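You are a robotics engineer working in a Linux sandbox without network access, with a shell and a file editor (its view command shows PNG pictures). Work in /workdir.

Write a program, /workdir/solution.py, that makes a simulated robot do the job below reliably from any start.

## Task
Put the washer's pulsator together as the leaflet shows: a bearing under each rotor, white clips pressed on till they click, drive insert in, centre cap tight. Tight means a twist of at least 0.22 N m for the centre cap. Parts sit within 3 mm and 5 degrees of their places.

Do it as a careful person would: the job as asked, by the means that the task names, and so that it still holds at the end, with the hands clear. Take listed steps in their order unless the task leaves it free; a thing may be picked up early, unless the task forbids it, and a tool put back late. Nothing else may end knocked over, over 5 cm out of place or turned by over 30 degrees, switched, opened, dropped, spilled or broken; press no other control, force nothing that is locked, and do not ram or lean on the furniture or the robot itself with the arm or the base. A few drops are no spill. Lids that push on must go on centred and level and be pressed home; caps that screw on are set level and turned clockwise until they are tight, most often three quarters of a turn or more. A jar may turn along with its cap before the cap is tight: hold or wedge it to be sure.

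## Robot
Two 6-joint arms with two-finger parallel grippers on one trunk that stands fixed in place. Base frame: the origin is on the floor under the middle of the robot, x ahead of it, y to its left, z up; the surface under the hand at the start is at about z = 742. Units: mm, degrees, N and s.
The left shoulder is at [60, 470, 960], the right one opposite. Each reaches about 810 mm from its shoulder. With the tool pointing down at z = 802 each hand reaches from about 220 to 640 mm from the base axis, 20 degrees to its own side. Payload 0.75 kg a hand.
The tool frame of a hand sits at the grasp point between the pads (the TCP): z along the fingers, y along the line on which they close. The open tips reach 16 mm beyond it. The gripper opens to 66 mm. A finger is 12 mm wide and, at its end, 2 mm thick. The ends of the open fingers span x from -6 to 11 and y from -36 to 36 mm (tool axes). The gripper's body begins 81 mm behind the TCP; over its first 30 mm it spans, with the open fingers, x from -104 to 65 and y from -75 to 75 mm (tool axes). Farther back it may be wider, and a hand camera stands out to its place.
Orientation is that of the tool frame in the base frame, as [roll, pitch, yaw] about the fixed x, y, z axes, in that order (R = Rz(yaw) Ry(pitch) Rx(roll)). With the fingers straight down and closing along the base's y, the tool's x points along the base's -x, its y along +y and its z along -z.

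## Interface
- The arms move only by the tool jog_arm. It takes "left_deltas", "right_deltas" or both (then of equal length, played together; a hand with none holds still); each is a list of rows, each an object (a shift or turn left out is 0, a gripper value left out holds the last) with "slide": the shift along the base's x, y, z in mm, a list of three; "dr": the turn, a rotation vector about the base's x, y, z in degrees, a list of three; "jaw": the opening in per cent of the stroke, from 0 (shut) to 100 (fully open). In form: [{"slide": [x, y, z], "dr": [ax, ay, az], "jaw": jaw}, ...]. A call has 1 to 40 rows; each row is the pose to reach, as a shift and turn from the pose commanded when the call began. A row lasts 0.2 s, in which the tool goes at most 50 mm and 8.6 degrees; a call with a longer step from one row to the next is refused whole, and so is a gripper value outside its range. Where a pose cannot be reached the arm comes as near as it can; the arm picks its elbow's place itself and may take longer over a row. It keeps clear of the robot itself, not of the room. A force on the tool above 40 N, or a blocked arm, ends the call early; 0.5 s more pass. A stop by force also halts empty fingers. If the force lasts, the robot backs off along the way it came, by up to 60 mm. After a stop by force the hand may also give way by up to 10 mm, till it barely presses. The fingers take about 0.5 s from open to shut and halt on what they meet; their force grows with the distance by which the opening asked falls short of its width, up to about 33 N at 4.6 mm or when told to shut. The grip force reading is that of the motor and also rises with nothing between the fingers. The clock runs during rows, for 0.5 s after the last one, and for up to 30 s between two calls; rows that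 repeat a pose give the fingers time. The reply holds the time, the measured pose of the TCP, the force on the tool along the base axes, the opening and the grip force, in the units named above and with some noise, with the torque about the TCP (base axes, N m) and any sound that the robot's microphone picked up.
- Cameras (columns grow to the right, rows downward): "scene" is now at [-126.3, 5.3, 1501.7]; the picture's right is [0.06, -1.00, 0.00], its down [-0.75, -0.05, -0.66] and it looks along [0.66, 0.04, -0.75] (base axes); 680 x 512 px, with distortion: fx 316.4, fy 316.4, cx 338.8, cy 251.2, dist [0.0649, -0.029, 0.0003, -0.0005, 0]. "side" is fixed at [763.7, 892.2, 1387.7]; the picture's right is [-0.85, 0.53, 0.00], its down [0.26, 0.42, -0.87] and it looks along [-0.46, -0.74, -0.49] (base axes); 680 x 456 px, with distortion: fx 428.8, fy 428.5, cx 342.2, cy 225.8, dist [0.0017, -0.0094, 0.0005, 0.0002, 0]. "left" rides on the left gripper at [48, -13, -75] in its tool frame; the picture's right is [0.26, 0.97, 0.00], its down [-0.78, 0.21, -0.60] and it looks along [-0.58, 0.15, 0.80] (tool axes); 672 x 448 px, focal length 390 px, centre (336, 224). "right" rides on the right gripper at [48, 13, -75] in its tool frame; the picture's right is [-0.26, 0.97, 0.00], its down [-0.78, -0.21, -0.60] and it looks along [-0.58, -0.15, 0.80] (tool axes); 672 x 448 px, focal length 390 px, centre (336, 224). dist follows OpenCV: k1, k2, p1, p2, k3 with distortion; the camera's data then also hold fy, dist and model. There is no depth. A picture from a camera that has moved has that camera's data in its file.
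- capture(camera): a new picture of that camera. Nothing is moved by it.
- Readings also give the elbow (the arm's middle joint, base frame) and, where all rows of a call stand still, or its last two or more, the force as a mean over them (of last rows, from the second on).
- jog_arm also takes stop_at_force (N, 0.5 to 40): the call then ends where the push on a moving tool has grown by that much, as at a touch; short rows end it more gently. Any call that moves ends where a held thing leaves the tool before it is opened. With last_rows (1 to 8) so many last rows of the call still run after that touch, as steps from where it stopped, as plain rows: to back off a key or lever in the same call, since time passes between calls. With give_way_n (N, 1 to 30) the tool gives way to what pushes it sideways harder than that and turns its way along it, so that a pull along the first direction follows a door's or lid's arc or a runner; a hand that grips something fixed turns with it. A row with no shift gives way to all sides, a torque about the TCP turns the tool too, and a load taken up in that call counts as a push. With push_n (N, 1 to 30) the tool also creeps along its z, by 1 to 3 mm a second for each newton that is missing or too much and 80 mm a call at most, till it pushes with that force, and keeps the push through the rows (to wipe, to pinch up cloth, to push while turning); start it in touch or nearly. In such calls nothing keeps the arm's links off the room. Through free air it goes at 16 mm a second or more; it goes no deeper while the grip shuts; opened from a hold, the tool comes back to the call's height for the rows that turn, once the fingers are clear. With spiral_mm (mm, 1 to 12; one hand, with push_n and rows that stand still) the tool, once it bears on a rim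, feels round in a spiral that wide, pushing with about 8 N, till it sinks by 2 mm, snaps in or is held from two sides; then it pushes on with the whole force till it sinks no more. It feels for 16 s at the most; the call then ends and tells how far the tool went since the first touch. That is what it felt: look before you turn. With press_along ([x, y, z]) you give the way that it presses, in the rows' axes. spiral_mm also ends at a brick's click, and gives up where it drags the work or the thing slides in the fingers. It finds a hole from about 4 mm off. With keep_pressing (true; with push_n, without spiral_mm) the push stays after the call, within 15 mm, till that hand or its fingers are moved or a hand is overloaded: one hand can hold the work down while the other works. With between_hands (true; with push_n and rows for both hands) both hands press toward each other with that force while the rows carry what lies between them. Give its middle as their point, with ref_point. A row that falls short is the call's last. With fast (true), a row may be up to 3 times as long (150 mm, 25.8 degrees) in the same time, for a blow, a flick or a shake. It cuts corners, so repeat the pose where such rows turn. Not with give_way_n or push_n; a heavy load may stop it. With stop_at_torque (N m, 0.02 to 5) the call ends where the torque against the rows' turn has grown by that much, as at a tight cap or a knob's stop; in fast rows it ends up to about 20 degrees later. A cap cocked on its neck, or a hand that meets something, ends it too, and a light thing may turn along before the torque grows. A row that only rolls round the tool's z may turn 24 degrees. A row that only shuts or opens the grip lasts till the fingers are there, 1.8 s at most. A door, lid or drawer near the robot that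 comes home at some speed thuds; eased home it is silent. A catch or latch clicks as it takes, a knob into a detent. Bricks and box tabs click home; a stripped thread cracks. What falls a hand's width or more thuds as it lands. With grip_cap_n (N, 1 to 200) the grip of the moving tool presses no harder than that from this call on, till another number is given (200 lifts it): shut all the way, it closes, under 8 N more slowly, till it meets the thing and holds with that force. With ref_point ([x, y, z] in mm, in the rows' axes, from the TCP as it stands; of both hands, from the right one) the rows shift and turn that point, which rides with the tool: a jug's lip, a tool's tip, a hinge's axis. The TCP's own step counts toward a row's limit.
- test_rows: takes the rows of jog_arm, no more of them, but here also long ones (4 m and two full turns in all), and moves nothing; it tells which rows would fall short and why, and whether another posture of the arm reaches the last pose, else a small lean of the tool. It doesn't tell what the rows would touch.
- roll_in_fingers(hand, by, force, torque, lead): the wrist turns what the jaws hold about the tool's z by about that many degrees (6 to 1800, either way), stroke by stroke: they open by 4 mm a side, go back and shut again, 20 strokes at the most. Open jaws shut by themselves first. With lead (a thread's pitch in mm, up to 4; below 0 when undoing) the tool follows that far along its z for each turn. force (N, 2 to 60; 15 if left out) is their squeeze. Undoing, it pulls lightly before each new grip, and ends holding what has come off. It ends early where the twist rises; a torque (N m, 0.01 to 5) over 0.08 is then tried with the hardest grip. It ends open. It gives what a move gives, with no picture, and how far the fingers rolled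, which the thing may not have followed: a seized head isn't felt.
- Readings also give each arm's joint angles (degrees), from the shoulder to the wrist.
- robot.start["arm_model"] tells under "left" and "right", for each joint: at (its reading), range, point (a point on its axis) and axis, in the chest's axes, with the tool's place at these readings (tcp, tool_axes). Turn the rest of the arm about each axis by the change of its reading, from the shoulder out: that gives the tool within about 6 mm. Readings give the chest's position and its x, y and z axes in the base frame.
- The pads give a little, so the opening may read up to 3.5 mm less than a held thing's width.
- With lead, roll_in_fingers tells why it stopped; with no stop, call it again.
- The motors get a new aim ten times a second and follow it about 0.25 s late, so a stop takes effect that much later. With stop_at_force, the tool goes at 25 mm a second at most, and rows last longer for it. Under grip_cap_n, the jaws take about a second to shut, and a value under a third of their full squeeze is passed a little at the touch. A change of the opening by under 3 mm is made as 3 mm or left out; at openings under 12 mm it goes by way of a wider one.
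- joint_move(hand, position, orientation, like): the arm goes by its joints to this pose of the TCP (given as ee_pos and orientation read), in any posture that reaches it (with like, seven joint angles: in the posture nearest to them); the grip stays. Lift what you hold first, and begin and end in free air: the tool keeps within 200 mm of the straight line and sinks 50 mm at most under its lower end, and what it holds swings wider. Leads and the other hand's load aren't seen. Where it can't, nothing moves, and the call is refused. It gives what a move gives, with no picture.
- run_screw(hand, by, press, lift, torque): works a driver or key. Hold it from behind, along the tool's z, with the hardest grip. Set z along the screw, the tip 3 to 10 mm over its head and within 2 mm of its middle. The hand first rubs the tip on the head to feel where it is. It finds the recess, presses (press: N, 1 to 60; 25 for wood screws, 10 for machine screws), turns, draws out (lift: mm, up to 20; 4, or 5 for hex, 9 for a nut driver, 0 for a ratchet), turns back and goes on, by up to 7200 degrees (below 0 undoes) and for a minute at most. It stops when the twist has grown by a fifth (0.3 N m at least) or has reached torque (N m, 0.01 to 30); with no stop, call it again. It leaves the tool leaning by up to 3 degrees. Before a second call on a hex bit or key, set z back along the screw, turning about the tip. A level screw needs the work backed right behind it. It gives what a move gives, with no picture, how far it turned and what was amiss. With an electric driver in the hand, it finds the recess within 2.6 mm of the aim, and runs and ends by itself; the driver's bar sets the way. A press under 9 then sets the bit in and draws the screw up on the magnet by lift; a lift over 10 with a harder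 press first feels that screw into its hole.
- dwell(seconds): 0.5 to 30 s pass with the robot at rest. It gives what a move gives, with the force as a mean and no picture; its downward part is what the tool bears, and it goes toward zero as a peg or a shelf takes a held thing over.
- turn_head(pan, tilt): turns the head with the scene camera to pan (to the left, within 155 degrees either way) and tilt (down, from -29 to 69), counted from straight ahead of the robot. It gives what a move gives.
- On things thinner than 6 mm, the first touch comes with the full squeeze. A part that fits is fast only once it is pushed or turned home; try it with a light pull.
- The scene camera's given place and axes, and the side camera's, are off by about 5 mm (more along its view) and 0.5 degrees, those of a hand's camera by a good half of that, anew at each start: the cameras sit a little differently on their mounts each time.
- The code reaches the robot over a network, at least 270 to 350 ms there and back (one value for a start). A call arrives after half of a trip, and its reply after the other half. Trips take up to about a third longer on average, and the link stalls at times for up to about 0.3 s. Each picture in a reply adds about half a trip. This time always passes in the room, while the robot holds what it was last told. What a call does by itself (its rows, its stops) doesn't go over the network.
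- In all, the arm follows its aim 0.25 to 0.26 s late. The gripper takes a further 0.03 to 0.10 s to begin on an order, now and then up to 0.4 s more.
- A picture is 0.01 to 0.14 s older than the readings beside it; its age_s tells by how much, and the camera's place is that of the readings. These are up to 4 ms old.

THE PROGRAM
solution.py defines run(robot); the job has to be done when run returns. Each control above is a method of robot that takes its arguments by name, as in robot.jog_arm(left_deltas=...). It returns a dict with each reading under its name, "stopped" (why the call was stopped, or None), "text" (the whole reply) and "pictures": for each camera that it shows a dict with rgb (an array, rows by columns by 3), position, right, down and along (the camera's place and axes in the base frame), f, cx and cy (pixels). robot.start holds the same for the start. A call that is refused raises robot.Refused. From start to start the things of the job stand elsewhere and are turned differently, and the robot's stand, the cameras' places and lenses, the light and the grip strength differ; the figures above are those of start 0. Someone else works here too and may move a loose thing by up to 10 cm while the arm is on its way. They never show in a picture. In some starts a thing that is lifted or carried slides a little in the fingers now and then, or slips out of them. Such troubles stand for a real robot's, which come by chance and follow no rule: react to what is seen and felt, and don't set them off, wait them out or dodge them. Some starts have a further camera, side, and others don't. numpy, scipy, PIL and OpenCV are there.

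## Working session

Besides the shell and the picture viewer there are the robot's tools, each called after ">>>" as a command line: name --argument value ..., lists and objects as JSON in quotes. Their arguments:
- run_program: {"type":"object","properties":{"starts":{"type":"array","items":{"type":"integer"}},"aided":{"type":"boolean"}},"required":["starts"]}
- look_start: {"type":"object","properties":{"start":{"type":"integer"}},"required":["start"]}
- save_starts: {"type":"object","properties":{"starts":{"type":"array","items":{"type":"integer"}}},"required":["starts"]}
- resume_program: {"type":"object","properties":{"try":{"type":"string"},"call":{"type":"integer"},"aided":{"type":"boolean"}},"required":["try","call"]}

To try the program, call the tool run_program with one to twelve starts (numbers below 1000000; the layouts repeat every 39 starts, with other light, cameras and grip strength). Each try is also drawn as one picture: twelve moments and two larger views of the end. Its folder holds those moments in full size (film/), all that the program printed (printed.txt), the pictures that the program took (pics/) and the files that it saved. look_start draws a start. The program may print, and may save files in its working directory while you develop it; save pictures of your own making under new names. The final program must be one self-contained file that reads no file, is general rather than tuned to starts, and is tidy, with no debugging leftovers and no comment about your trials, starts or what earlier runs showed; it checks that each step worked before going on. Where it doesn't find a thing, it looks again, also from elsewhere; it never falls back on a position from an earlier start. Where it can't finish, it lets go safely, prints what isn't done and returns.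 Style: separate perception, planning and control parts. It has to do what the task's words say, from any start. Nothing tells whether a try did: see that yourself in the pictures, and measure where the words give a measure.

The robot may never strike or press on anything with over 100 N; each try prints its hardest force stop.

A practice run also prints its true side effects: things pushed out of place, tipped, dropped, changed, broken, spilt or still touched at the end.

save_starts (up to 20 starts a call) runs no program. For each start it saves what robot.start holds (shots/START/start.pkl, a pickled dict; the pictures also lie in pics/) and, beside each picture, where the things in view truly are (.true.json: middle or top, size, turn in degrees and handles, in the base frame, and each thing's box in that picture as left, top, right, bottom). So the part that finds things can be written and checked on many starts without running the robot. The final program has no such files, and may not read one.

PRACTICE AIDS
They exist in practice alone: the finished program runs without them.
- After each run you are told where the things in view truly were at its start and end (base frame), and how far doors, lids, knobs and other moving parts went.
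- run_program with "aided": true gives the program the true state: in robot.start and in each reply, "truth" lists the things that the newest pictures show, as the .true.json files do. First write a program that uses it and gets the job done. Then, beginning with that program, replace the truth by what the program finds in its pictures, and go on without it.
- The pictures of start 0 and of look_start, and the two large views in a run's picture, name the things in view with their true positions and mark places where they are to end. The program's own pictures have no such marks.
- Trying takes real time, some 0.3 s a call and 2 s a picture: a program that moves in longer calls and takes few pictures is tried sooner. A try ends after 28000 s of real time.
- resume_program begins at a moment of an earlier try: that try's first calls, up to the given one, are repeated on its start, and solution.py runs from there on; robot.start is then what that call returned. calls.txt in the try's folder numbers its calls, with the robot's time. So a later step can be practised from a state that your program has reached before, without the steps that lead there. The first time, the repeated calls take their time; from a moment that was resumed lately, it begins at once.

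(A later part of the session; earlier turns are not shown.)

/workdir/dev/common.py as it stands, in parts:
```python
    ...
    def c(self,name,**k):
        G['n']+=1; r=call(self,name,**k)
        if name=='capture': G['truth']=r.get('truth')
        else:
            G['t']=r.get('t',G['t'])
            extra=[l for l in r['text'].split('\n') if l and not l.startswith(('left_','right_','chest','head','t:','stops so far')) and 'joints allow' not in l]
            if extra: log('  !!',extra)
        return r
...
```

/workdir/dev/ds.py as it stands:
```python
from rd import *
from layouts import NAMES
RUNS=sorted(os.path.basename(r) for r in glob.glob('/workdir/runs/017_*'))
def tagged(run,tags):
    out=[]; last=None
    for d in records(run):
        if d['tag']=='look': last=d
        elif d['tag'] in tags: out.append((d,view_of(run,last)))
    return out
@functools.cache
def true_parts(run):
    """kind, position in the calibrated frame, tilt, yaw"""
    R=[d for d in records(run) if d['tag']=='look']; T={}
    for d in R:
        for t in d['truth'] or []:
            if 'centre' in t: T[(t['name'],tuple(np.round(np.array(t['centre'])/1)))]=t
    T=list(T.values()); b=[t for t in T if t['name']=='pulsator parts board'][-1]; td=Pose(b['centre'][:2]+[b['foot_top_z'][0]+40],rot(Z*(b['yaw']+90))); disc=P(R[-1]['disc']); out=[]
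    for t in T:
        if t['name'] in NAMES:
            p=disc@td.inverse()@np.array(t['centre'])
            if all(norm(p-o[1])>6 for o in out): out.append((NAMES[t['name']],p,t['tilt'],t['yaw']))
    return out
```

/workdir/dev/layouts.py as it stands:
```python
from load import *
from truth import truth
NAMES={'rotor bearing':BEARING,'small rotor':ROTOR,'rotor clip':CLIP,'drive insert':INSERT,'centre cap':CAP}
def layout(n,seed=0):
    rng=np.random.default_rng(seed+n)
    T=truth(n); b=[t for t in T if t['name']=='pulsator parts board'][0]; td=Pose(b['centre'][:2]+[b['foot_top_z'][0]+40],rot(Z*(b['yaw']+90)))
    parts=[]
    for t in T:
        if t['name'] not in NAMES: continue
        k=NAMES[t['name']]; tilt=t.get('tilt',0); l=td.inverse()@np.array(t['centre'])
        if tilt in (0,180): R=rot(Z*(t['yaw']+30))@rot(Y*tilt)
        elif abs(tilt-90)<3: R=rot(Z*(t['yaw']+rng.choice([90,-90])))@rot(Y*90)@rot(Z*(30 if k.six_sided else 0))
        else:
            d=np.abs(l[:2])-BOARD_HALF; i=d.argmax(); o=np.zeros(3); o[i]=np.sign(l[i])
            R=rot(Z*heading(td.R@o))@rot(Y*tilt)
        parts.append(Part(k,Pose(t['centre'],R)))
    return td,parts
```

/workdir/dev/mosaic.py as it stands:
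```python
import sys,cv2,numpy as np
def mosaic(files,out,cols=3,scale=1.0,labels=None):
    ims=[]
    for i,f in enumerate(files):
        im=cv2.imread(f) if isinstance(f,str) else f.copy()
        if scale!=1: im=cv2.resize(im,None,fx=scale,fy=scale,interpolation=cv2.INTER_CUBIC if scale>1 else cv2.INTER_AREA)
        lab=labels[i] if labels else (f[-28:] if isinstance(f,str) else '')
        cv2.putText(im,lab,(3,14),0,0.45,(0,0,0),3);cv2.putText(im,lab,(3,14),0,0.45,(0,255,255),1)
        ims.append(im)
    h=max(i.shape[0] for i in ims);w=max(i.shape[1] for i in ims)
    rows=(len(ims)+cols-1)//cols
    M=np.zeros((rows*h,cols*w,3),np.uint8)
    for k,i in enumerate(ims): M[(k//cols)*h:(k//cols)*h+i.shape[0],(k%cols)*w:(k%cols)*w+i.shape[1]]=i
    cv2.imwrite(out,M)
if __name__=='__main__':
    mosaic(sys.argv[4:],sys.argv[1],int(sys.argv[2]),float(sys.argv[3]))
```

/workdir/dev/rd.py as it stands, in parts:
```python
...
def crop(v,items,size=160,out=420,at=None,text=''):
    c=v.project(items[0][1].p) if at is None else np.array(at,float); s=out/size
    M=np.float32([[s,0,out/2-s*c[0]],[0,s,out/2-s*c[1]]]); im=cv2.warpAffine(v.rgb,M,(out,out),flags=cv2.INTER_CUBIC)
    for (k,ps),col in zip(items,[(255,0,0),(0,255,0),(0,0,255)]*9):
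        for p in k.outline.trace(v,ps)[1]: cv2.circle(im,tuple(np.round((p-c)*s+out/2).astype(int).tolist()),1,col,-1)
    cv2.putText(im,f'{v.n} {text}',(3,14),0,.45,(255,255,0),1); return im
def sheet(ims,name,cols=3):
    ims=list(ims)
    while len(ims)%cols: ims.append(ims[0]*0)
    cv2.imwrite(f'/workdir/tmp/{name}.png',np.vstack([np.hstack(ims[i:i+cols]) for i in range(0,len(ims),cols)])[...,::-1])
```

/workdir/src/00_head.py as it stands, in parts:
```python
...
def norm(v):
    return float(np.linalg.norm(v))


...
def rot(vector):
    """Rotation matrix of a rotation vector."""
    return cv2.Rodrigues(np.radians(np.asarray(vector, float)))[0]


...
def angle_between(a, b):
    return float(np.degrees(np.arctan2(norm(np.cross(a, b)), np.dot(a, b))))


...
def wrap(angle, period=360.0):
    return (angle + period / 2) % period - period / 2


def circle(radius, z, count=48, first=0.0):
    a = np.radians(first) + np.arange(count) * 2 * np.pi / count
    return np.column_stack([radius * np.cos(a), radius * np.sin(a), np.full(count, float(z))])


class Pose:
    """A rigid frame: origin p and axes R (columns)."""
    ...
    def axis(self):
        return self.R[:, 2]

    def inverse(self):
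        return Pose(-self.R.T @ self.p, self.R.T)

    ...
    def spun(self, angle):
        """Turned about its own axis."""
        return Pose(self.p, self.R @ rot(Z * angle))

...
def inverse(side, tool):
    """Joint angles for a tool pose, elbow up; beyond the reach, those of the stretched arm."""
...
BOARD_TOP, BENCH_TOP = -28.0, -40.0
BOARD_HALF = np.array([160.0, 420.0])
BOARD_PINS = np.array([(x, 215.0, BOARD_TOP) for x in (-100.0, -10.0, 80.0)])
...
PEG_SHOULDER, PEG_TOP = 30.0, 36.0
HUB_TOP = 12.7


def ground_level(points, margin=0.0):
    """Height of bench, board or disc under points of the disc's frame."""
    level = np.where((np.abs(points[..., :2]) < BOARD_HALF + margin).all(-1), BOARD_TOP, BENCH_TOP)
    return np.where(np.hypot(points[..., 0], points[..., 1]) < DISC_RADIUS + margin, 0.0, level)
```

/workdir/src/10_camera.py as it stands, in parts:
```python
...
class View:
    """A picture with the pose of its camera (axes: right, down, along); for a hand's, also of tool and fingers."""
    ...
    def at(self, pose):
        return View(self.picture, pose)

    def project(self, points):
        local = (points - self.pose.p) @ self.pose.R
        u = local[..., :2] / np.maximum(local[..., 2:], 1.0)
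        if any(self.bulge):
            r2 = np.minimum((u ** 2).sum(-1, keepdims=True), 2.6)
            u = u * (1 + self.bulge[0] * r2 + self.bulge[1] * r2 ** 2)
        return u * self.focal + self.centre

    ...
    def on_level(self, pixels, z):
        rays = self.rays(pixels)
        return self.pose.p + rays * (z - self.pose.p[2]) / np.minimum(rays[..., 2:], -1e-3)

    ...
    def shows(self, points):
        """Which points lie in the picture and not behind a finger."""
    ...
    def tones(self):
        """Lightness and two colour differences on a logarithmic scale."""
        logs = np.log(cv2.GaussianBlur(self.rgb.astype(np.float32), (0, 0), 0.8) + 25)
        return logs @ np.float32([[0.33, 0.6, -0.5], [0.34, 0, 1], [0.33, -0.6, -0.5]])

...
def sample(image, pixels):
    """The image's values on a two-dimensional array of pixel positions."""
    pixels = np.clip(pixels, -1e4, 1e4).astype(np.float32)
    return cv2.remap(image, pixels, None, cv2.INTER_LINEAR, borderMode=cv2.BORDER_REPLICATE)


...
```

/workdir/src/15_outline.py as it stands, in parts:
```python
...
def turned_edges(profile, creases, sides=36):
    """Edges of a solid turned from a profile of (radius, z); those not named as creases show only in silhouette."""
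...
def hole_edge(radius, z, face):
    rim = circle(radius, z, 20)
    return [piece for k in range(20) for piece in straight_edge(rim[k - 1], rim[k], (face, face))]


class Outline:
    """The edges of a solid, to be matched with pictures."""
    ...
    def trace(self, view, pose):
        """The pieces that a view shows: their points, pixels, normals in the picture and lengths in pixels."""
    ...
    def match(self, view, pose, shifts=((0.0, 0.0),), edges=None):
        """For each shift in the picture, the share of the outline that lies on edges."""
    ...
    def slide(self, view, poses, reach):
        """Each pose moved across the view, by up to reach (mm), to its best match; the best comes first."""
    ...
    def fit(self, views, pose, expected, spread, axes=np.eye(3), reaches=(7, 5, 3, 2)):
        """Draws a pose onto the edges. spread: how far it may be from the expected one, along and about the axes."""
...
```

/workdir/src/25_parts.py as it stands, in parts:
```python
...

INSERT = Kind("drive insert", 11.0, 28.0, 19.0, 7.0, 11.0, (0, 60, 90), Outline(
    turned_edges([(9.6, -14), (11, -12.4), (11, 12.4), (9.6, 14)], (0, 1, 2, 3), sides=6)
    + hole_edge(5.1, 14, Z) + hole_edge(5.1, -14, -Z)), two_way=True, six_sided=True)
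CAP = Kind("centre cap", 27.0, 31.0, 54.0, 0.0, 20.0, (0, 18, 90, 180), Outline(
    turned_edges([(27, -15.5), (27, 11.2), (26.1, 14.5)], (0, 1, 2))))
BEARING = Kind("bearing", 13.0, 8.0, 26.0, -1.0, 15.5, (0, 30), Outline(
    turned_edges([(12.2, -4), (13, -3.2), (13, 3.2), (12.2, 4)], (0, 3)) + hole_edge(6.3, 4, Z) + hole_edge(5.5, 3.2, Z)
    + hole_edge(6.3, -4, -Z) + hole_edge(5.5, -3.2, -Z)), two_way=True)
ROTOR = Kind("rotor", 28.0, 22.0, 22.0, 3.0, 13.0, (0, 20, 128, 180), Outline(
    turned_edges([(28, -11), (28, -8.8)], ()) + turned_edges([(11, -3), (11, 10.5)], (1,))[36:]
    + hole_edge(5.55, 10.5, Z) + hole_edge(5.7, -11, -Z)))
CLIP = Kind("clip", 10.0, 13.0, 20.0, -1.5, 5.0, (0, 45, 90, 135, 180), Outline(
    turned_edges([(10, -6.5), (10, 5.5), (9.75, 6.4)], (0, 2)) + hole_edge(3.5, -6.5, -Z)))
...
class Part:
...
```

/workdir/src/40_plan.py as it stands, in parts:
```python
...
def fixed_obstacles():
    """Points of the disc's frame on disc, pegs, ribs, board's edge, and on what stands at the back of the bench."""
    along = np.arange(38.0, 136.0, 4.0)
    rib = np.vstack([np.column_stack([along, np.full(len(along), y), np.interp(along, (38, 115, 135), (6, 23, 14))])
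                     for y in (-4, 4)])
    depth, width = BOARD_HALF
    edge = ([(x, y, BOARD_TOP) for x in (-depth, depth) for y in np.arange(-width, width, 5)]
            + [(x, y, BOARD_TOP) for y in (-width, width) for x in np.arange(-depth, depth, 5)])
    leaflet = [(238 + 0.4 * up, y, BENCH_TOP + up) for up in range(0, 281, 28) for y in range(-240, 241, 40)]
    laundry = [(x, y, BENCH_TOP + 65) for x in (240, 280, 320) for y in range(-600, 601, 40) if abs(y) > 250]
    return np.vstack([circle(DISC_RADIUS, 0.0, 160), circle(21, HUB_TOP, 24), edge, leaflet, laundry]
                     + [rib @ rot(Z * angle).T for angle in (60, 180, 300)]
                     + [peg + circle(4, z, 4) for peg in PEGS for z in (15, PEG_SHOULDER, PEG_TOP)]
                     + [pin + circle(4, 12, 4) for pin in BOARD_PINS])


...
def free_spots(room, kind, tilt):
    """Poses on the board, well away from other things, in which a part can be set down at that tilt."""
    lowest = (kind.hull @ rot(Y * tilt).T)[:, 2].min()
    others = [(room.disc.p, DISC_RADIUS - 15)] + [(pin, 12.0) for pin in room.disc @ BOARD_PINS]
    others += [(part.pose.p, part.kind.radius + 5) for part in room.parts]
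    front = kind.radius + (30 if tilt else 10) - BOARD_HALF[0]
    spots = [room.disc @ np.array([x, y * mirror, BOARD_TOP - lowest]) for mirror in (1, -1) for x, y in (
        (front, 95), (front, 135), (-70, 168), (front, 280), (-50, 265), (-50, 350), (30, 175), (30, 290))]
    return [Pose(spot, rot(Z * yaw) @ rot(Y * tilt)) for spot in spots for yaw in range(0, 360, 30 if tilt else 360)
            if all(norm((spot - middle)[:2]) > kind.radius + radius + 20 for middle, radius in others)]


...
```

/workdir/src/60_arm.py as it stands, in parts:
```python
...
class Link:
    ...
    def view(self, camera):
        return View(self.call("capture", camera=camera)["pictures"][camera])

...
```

View /workdir/tmp/a.png

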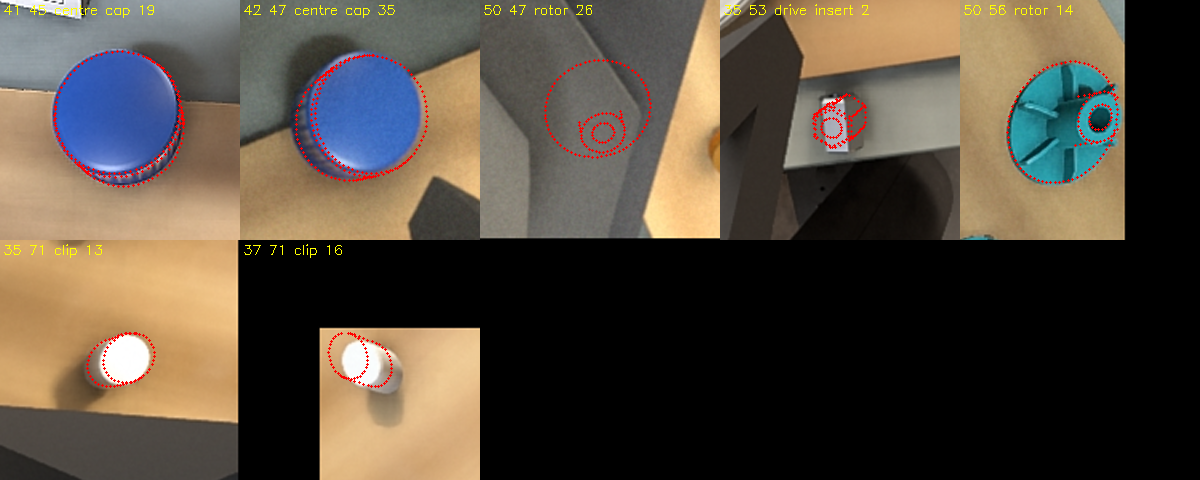

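```bash
cd /workdir && cat > src/30_find.py <<'E'


# ---- Loose parts ---------------------------------------------------------------------

COLOURS = {     # least and greatest warmth and greenness, as in View.tones
    INSERT: ((-0.15, -0.08), (0.25, 0.1)), CAP: ((-1.5, -0.3), (-0.25, 0.14)), BEARING: ((-0.05, -0.05), (0.9, 0.3)),
    ROTOR: ((-1.5, 0.1), (-0.15, 0.7)), CLIP: ((-0.15, -0.08), (0.2, 0.1))}


def find_lumps(view, disc):
    """Points on bench, board and disc where a part may lie, each with the kinds that it may be of.

    Large parts show as patches of a cool colour, small ones as spots where edges run in all directions.
    """
    scale = view.focal[0] / (view.pose.p[2] - disc.p[2] + 15)

    def blurred(image, size):
        return cv2.GaussianBlur(image.astype(np.float32), (0, 0), size * scale)

    cool = view.tones[..., 1] < -0.22
    edges = View({**view.picture, "rgb": cv2.medianBlur(view.rgb, int(7 * scale) | 1)}, view.pose).edges
    edges = edges * (blurred(cool, 3) < 0.1)[..., None]
    local, lumps = view.at(disc.inverse() @ view.pose), []
    for kinds, response, least in (((CAP, ROTOR), blurred(cool, 14) - blurred(cool, 35), 0.25),
                                   ((INSERT, BEARING, CLIP), blurred(np.linalg.norm(edges, axis=2), 8)
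                                    - np.linalg.norm(blurred(edges, 8), axis=2), 0.08)):
        peaks = (response == ndimage.maximum_filter(response, int(20 * scale))) & (response > least)
        for pixel in np.argwhere(peaks)[:, ::-1]:
            point = local.on_level(pixel, 8.0)
            if ground_level(point) < 0:
                point = local.on_level(pixel, BOARD_TOP + 4)
            if -250 < point[0] < 250 and abs(point[1]) < 600 and view.shows(disc @ point):
                lumps.append((disc @ point, kinds))
    return lumps


def resting_poses(kind, view, point, disc):
    """Ways in which a part may lie where a view shows a point."""
    local = disc.inverse() @ point
    levels = set(ground_level(local + circle(22, 0, 8)))
    if kind is BEARING and np.linalg.norm((BOARD_PINS - local)[:, :2], axis=1).min() < 18:
        levels = {BOARD_TOP + 4}
    for level, tilt in product(levels, kind.tilts):
        middle = view.on_level(view.project(point), disc.p[2] + level + kind.rest_height(tilt))
        turn = 180 if kind.two_way and tilt == 90 else 360 if tilt % 180 else 60 if kind.six_sided else 1
        for yaw in range(0, turn, 15 if turn < 360 else 30 if tilt == 90 else 45):
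            yield Pose(middle, rot(Z * yaw) @ rot(Y * tilt)).spun(30 * kind.six_sided)


def lies_level(pose):
    return abs(wrap(angle_between(pose.axis, Z), 90)) < 2


def refit(kind, views, pose):
    """The part that matches the views best, near a resting pose."""
    tilt, height = (0.05, 1.5) if lies_level(pose) else (12, 3)
    turn = 15 if kind.six_sided or abs(pose.axis[2]) < 0.999 else 0.05
    scale = views[0].focal[0] / norm(pose.p - views[0].pose.p)
    pose = kind.outline.fit(views, pose, pose, (20, 20, height, tilt, tilt, turn), reaches=(2.5 * scale, 1.5 * scale, 3, 2))
    return Part(kind, pose, float(np.mean([kind.outline.match(view, pose)[0] for view in views])))


def recognise(view, point, disc, kinds, reach=14.0):
    """The parts that a view may show near a point, the likeliest first."""
    parts = []
    for kind in kinds:
        poses = kind.outline.slide(view, list(resting_poses(kind, view, point, disc)), reach)
        for pose in [pose for pose in poses if lies_level(pose)][:4] + [pose for pose in poses if not lies_level(pose)][:2]:
            part = refit(kind, [view], pose)
            inner = part.pose @ (0.65 * kind.hull)
            shown = view.shows(inner)
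            if shown.mean() > 0.7:
                colour = np.median(sample(view.tones, view.project(inner[shown])[None])[0], 0)[1:]
                if (colour > COLOURS[kind][0]).all() and (colour < COLOURS[kind][1]).all():
                    parts.append(part)
    return sorted(parts, key=lambda part: -part.match - 0.05 * lies_level(part.pose))
E
python3 - <<'E'
s=open('/workdir/src/25_parts.py').read()
s=s.replace('''

INSERT = Kind''','''
    def rest_height(self, tilt):
        """Height of its middle over the ground that it lies on."""
        return -(self.hull @ rot(Y * tilt).T)[:, 2].min() - 1.5 * (self.six_sided and tilt == 90)


INSERT = Kind''',1)
open('/workdir/src/25_parts.py','w').write(s)
s=open('/workdir/src/40_plan.py').read()
s=s.replace("    lowest = (kind.hull @ rot(Y * tilt).T)[:, 2].min()\n","").replace("BOARD_TOP - lowest","BOARD_TOP + kind.rest_height(tilt)")
open('/workdir/src/40_plan.py','w').write(s)
E
cd dev; cat > t_surv.py <<'E'
from ds import *
import collections,time
S=collections.defaultdict(list); F=[]; t0=time.time(); nv=0; bad=[]; false=[]
for run in RUNS:
    for d,v in tagged(run,['survey']):
        nv+=1; found=[r[0] for r in (recognise(v,p,v.disc,ks) for p,ks in find_lumps(v,v.disc)) if r]
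        for k,p,tilt,yaw in true_parts(run):
            near=[f for f in found if norm(f.pose.p-p)<k.radius+8]; found=[f for f in found if f not in near]
            if v.shows(p+k.hull).mean()<.85: continue
            b=max(near,key=lambda f:f.match,default=None); ok=b is not None and b.kind is k
            S[k.name].append((b.match,norm(b.pose.p-p)) if ok else (0,0))
            if not ok or b.match<.5: bad.append(crop(v,[(b.kind,b.pose) if b else (k,Pose(p))],110,200,text=f'{run[-2:]} {k.name[-5:]} {b.match if b else 0:.2f}'))
        F+=[f.match for f in found]; false+=[(f.match,crop(v,[(f.kind,f.pose)],110,200,text=f'F {run[-2:]} {f.kind.name[-5:]} {f.match:.2f}')) for f in found]
for k,s in S.items(): s=np.array(s); print(k,len(s),'match',np.percentile(s[:,0],[0,5,20,50]),'off',np.percentile(s[:,1],[50,90,100]))
print('false',len(F)/nv,np.sort(F)[::-1][[0,5,10,20,40,80]],(time.time()-t0)/nv)
sheet(bad[:12]+[im for _,im in sorted(false,key=lambda x:-x[0])[:12]],'a',6)
E
cat > t_close.py <<'E'
from ds import *
import collections,time
S=collections.defaultdict(list); bad=[]
for run in RUNS:
    for d,v in tagged(run,['close','second']):
        k,p,tilt,yaw=min(true_parts(run),key=lambda t:norm(t[1]-d['p']))
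        R=recognise(v,p+[4,-3,0],v.disc,(CAP,ROTOR) if k.radius>20 else (INSERT,BEARING,CLIP))
        if not R: print('none',run,v.n); continue
        b=R[0]; t=angle_between(b.pose.axis,Z); t=min(t,180-t) if k.two_way else t; e=b.pose.p-p
        rival=max([r.match for r in R if r.kind is not k],default=0)
        S[k.name].append((b.match,norm(e[:2]),abs(e[2]),abs(t-tilt),b.match-rival))
        if b.kind is not k or abs(t-tilt)>8 or norm(e)>7 or b.match<.55: bad.append(crop(v,[(b.kind,b.pose)],k.radius*9,220,text=f'{run[-2:]} {tilt}/{t:.0f} e{norm(e):.0f} {b.match:.2f}'))
for k,s in S.items(): s=np.array(s); print(k,len(s),'match',np.percentile(s[:,0],[0,10,50]),'xy',np.percentile(s[:,1],[50,90,100]),'z',np.percentile(s[:,2],[50,90,100]),'tilt',np.percentile(s[:,3],[50,90,100]),'lead',np.percentile(s[:,4],[0,10]))
print(len(bad)); sheet(bad[:24],'b',6)
E
export OMP_NUM_THREADS=1; python3 t_surv.py > ../tmp/p0.txt 2>&1 & python3 t_close.py; wait; cat ../tmp/p0.txt
```

```text
rotor 47 match [0.26 0.79 0.85] xy [ 1.88  5.38 16.63] z [0.77 2.09 5.82] tilt [  0.01   1.12 124.22] lead [0.26 0.79]
bearing 36 match [0.77 0.81 0.86] xy [1.81 3.91 6.99] z [0.99 2.35 3.18] tilt [0. 0. 0.] lead [0.1  0.35]
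clip 43 match [0.71 0.78 0.88] xy [1.56 3.84 5.67] z [0.91 2.68 4.34] tilt [  0.     0.17 180.  ] lead [0.24 0.31]
centre cap 15 match [0.52 0.86 0.93] xy [1.44 2.83 3.82] z [1.22 2.49 2.78] tilt [  1.54 180.   180.  ] lead [0.52 0.86]
drive insert 16 match [0.59 0.62 0.72] xy [1.9  2.82 3.25] z [1.2  1.74 2.83] tilt [0. 0. 0.] lead [0.   0.02]
11
drive insert 18 match [0.   0.   0.59 0.72] off [2.17 3.89 4.39]
clip 55 match [0.66 0.75 0.81 0.88] off [ 2.31  4.33 11.82]
centre cap 12 match [0.77 0.81 0.86 0.92] off [ 2.98  3.53 18.7 ]
rotor 49 match [0.   0.07 0.82 0.87] off [ 2.38  6.26 18.56]
bearing 51 match [0.69 0.77 0.87 0.89] off [1.92 3.73 7.12]
false 8.305555555555555 [0.77 0.7  0.68 0.63 0.6  0.56] 2.5111157408467046
```

View /workdir/tmp/a.png

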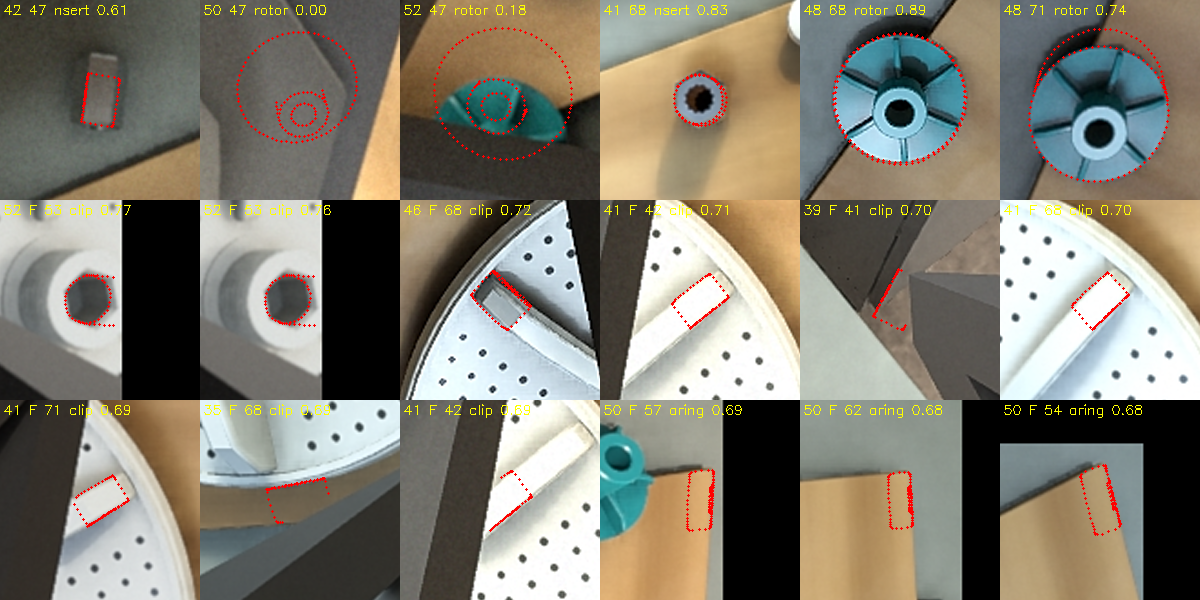

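View /workdir/tmp/b.png

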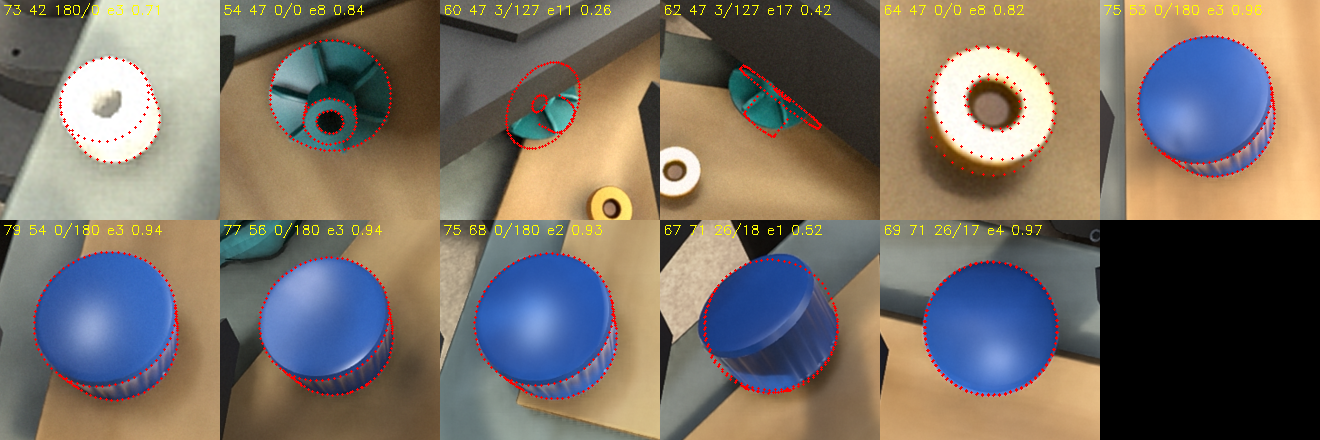

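```bash
cd /workdir && python3 - <<'E'
s=open('src/25_parts.py').read()
s=s.replace("(0, 18, 90, 180), Outline(\n    turned_edges([(27, -15.5), (27, 11.2), (26.1, 14.5)], (0, 1, 2))))","(0, 14, 28, 90, 180), Outline(\n    turned_edges([(27, -15.5), (27, 11.2), (26.1, 14.5)], (0, 1, 2)) + hole_edge(22.5, -15.5, -Z)))")
open('src/25_parts.py','w').write(s)
s=open('src/30_find.py').read()
a=s.index('def recognise')
s=s[:a]+'''def plausible(part, view, disc):
    """Whether a part is mostly in view, has its kind's colour, and rests on the ground clear of hub and ribs."""
    kind, local = part.kind, disc.inverse() @ part.pose
    inner = part.pose @ (0.65 * kind.hull)
    if view.shows(part.pose @ kind.hull).mean() < 0.75 or not view.shows(inner).any():
        return False
    tones = np.median(sample(view.tones, view.project(inner[view.shows(inner)])[None])[0], 0)
    hull = local @ kind.hull
    sunk = (ground_level(hull, -6.0) - hull[:, 2]).max()
    tilt = angle_between(local.axis, Z)
    return ((tones > TONES[kind][0]).all() and (tones < TONES[kind][1]).all() and sunk < 6
            and np.abs(np.array(kind.tilts) - tilt).min() < 25
            and np.linalg.norm((RIBS - local.p)[:, :2], axis=1).min() > 5 and norm(local.p[:2]) > 25)


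def recognise(view, point, disc, kinds, reach=14.0):
    """The part that explains the most edges near a point; or None."""
    def merit(part):
        length = part.kind.outline.trace(view, part.pose)[3].sum()
        return (part.match + 0.05 * lies_level(part.pose) - 0.35) * length ** 0.8

    parts = []
    for kind in kinds:
        poses = kind.outline.slide(view, list(resting_poses(kind, view, point, disc)), reach)
        poses = [pose for pose in poses if lies_level(pose)][:4] + [pose for pose in poses if not lies_level(pose)][:3]
        parts += [refit(kind, view, pose) for pose in poses]
    return max((part for part in parts if part.match > 0.5 and plausible(part, view, disc)), key=merit, default=None)
'''
a=s.index('COLOURS');b=s.index('def find_lumps')
s=s[:a]+'''TONES = {       # least and greatest lightness, warmth and greenness, as in View.tones
    INSERT: ((3.6, -0.15, -0.08), (6, 0.25, 0.1)), CLIP: ((4.9, -0.15, -0.08), (6, 0.16, 0.1)),
    CAP: ((3.6, -1.5, -0.3), (6, -0.2, 0.14)), ROTOR: ((3.6, -1.5, 0.05), (6, -0.06, 0.7)),
    BEARING: ((3.6, -0.05, -0.05), (6, 0.9, 0.3))}
LARGE, SMALL = (CAP, ROTOR), (INSERT, BEARING, CLIP)


'''+s[b:]
s=s.replace("(((CAP, ROTOR), blurred","((LARGE, blurred").replace("((INSERT, BEARING, CLIP), blurred","(SMALL, blurred")
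a=s.index('def refit');b=s.index('def plausible')
s=s[:a]+'''def refit(kind, view, pose):
    """The part that matches a view best, near a resting pose."""
    tilt, height = (0.05, 1.5) if lies_level(pose) else (12, 3)
    turn = 15 if kind.six_sided or abs(pose.axis[2]) < 0.999 else 0.05
    scale = view.focal[0] / norm(pose.p - view.pose.p)
    pose = kind.outline.fit([view], pose, pose, (20, 20, height, tilt, tilt, turn), reaches=(2.5 * scale, 1.5 * scale, 3, 2))
    return Part(kind, pose, float(kind.outline.match(view, pose)[0]))


'''+s[b:]
open('src/30_find.py','w').write(s)
s=open('src/00_head.py').read()
s=s.replace("HUB_TOP = 12.7\n",'''HUB_TOP = 12.7
RIBS = np.array([rot(Z * angle) @ (x, y, np.interp(x, (38, 115, 135), (6, 23, 14)))
                 for angle in (60, 180, 300) for x in range(38, 136, 4) for y in (-4, 4)])
''')
open('src/00_head.py','w').write(s)
s=open('src/40_plan.py').read()
a=s.index("    along = np.arange(38.0");b=s.index("    depth, width = BOARD_HALF")
s=s[:a]+s[b:]
s=s.replace("24), edge, leaflet, laundry]\n                     + [rib @ rot(Z * angle).T for angle in (60, 180, 300)]\n","24), RIBS, edge, leaflet, laundry]\n")
open('src/40_plan.py','w').write(s)
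E
cd dev; sed -i 's/found=\[r\[0\] for r in/found=[r for r in/' t_surv.py; sed -i 's/b=R\[0\]; /b=R; /; s/rival=max.*/rival=0/' t_close.py
export OMP_NUM_THREADS=1; python3 t_surv.py > ../tmp/p0.txt 2>&1 & python3 t_close.py | cut -d'l' -f1-9; wait; cat ../tmp/p0.txt; python3 mosaic.py ../tmp/c.png 1 1 ../tmp/a.png ../tmp/b.png
```

```text
none 017_start47 60
none 017_start47 62
none 017_start71 67
rotor 45 match [0.66 0.81 0.85] xy [1.85 3.32 7.98] z [0.77 1.92 2.89] tilt [0.01 1.07 2.97] lead [0.66 0.81]
bearing 36 match [0.77 0.81 0.86] xy [1.81 3.91 6.99] z [0.99 2.46 3.18] tilt [0.   0.   1.77] lead [0.77 0.81]
clip 43 match [0.7  0.79 0.88] xy [ 1.54  4.11 13.84] z [ 0.83  3.22 15.51] tilt [ 0.    1.31 53.56] lead [0.7  0.79]
centre cap 14 match [0.72 0.83 0.92] xy [1.68 2.93 3.52] z [1.1  1.32 2.63] tilt [0.01 3.72 7.55] lead [0.72 0.83]
drive insert 16 match [0.59 0.62 0.72] xy [1.9  2.82 3.25] z [1.2  1.74 2.83] tilt [0. 0. 0.] lead [0.59 0.62]
5
drive insert 18 match [0.   0.44 0.65 0.73] off [ 2.92  4.08 13.56]
clip 55 match [0.   0.74 0.8  0.88] off [ 2.33  6.2  13.06]
centre cap 12 match [0.8  0.81 0.85 0.91] off [2.22 3.75 6.13]
rotor 49 match [0.   0.31 0.84 0.87] off [2.38 5.52 7.57]
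bearing 51 match [0.69 0.77 0.87 0.89] off [1.95 4.28 7.12]
Traceback (most recent call last):
  File "/workdir/dev/t_surv.py", line 15, in <module>
    print('false',len(F)/nv,np.sort(F)[::-1][[0,5,10,20,40,80]],(time.time()-t0)/nv)
                            ~~~~~~~~~~~~~~~~^^^^^^^^^^^^^^^^^^^
IndexError: index 80 is out of bounds for axis 0 with size 53
```

View /workdir/tmp/c.png

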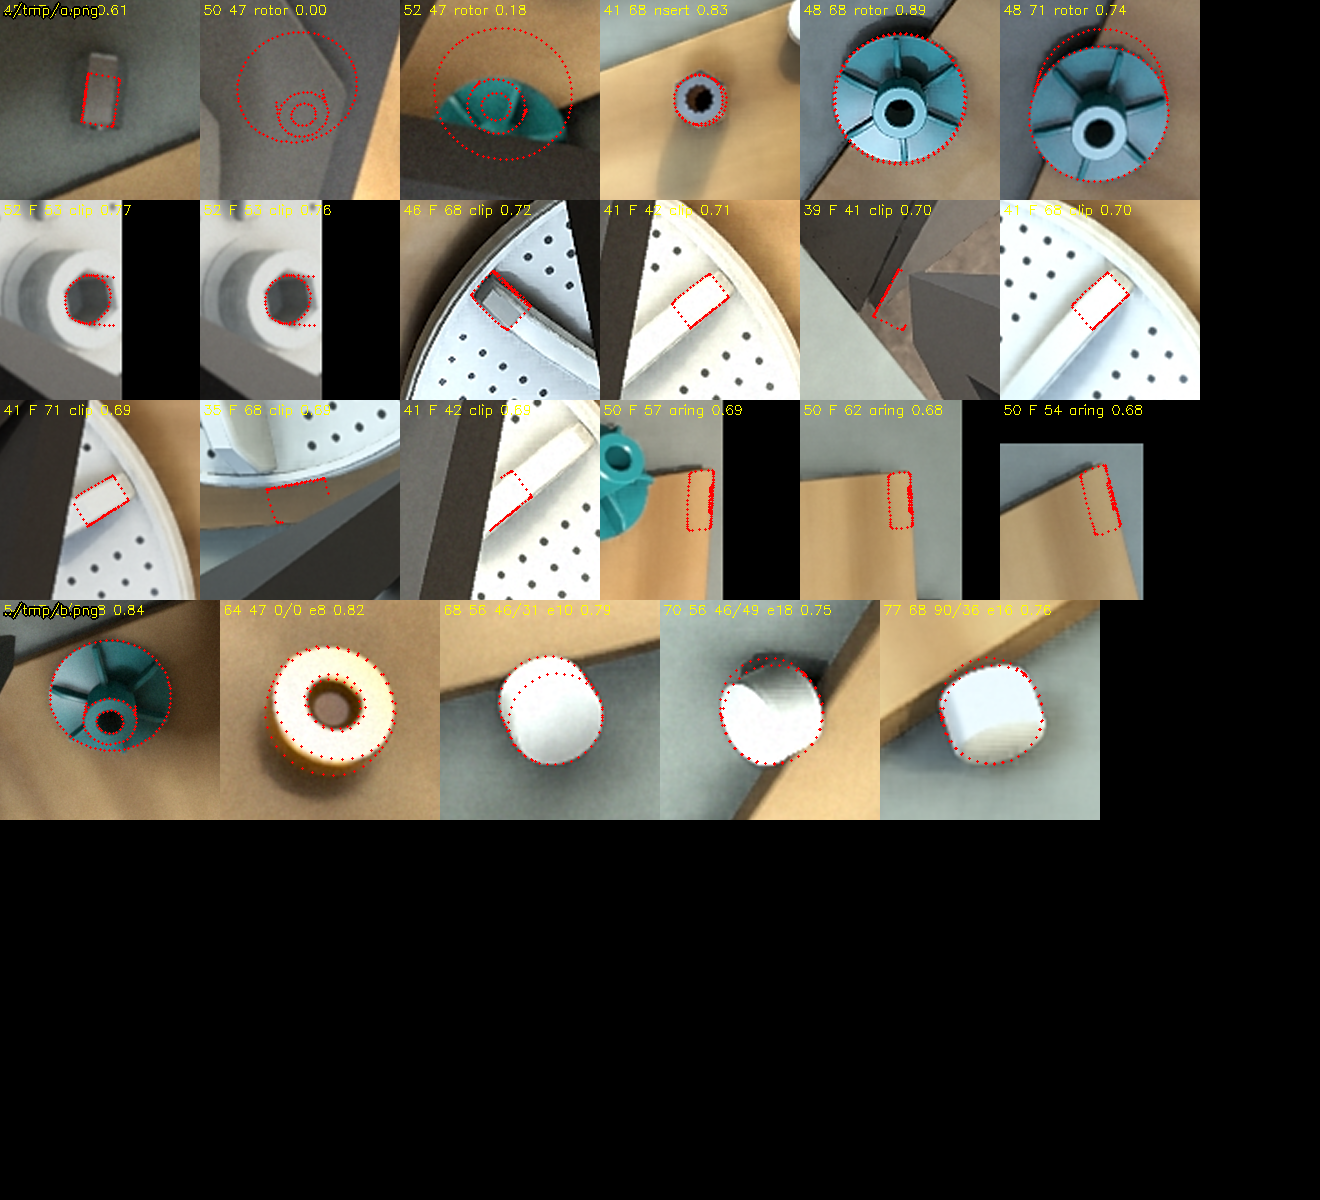

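```bash
cd /workdir && python3 - <<'E'
s=open('src/30_find.py').read()
s=s.replace("length = part.kind.outline.trace(view, part.pose)[3].sum()","length = part.kind.outline.trace(view, part.pose)[3].sum() * norm(part.pose.p - view.pose.p)")
s=s.replace("""    tilt = angle_between(local.axis, Z)
    return (""","""    foot = hull[hull[:, 2] < hull[:, 2].min() + 2].mean(0)
    afloat = foot[2] - ground_level(foot, 3.0) - 4 * (kind is BEARING)
    tilt = angle_between(local.axis, Z)
    return (""").replace("and sunk < 6","and max(sunk, afloat) < 7")
s=s.replace("""    pose = kind.outline.fit([view], pose, pose, (20, 20, height, tilt, tilt, turn), reaches=(2.5 * scale, 1.5 * scale, 3, 2))""",
"""    reaches = np.maximum(2, np.array([0.24, 0.2, 0.14, 0.08, 0]) * min(kind.radius, 18) * scale)
    pose = kind.outline.fit([view], pose, pose, (20, 20, height, tilt, tilt, turn), reaches=reaches)""")
s=s.replace("""        middle = view.on_level(""","""        if tilt % 90 and level > min(levels):
            continue
        middle = view.on_level(""")
open('src/30_find.py','w').write(s)
E
cd dev; sed -i 's/\[\[0,5,10,20,40,80\]\]/[::5]/' t_surv.py
export OMP_NUM_THREADS=1; python3 t_surv.py > ../tmp/p0.txt 2>&1 & python3 t_close.py | sed 's/lead.*//'; wait; cat ../tmp/p0.txt; python3 -c "
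import cv2,numpy as np
a,b=[cv2.imread(f'../tmp/{n}.png') for n in 'ab']; cv2.imwrite('../tmp/c.png',np.vstack([a,cv2.resize(b,(a.shape[1],b.shape[0]*a.shape[1]//b.shape[1]))]))"
```

```text
none 017_start47 60
none 017_start47 62
none 017_start71 67
rotor 45 match [0.66 0.81 0.85] xy [1.84 3.35 7.98] z [0.74 1.92 2.54] tilt [0.01 1.08 2.94] 
bearing 36 match [0.77 0.81 0.86] xy [1.81 3.9  7.  ] z [1.07 2.48 3.18] tilt [0.   0.62 1.95] 
clip 43 match [0.7  0.78 0.88] xy [1.56 3.84 5.67] z [0.81 2.67 4.35] tilt [0.   0.   2.93] 
centre cap 14 match [0.85 0.88 0.92] xy [1.5  2.93 3.86] z [0.99 2.15 2.6 ] tilt [0.01 1.9  9.32] 
drive insert 16 match [0.59 0.62 0.72] xy [1.91 2.87 3.26] z [1.22 1.77 2.83] tilt [0. 0. 0.] 
3
drive insert 18 match [0.   0.45 0.66 0.73] off [2.1 3.6 3.9]
clip 55 match [0.66 0.75 0.81 0.88] off [2.27 4.04 6.82]
centre cap 12 match [0.83 0.84 0.86 0.91] off [2.18 3.19 3.88]
rotor 49 match [0.   0.78 0.84 0.87] off [2.39 5.51 7.57]
bearing 51 match [0.69 0.77 0.87 0.89] off [1.96 3.7  7.13]
false 0.32407407407407407 [0.69 0.6  0.56 0.55 0.54 0.53 0.52] 2.3977502562381603
```

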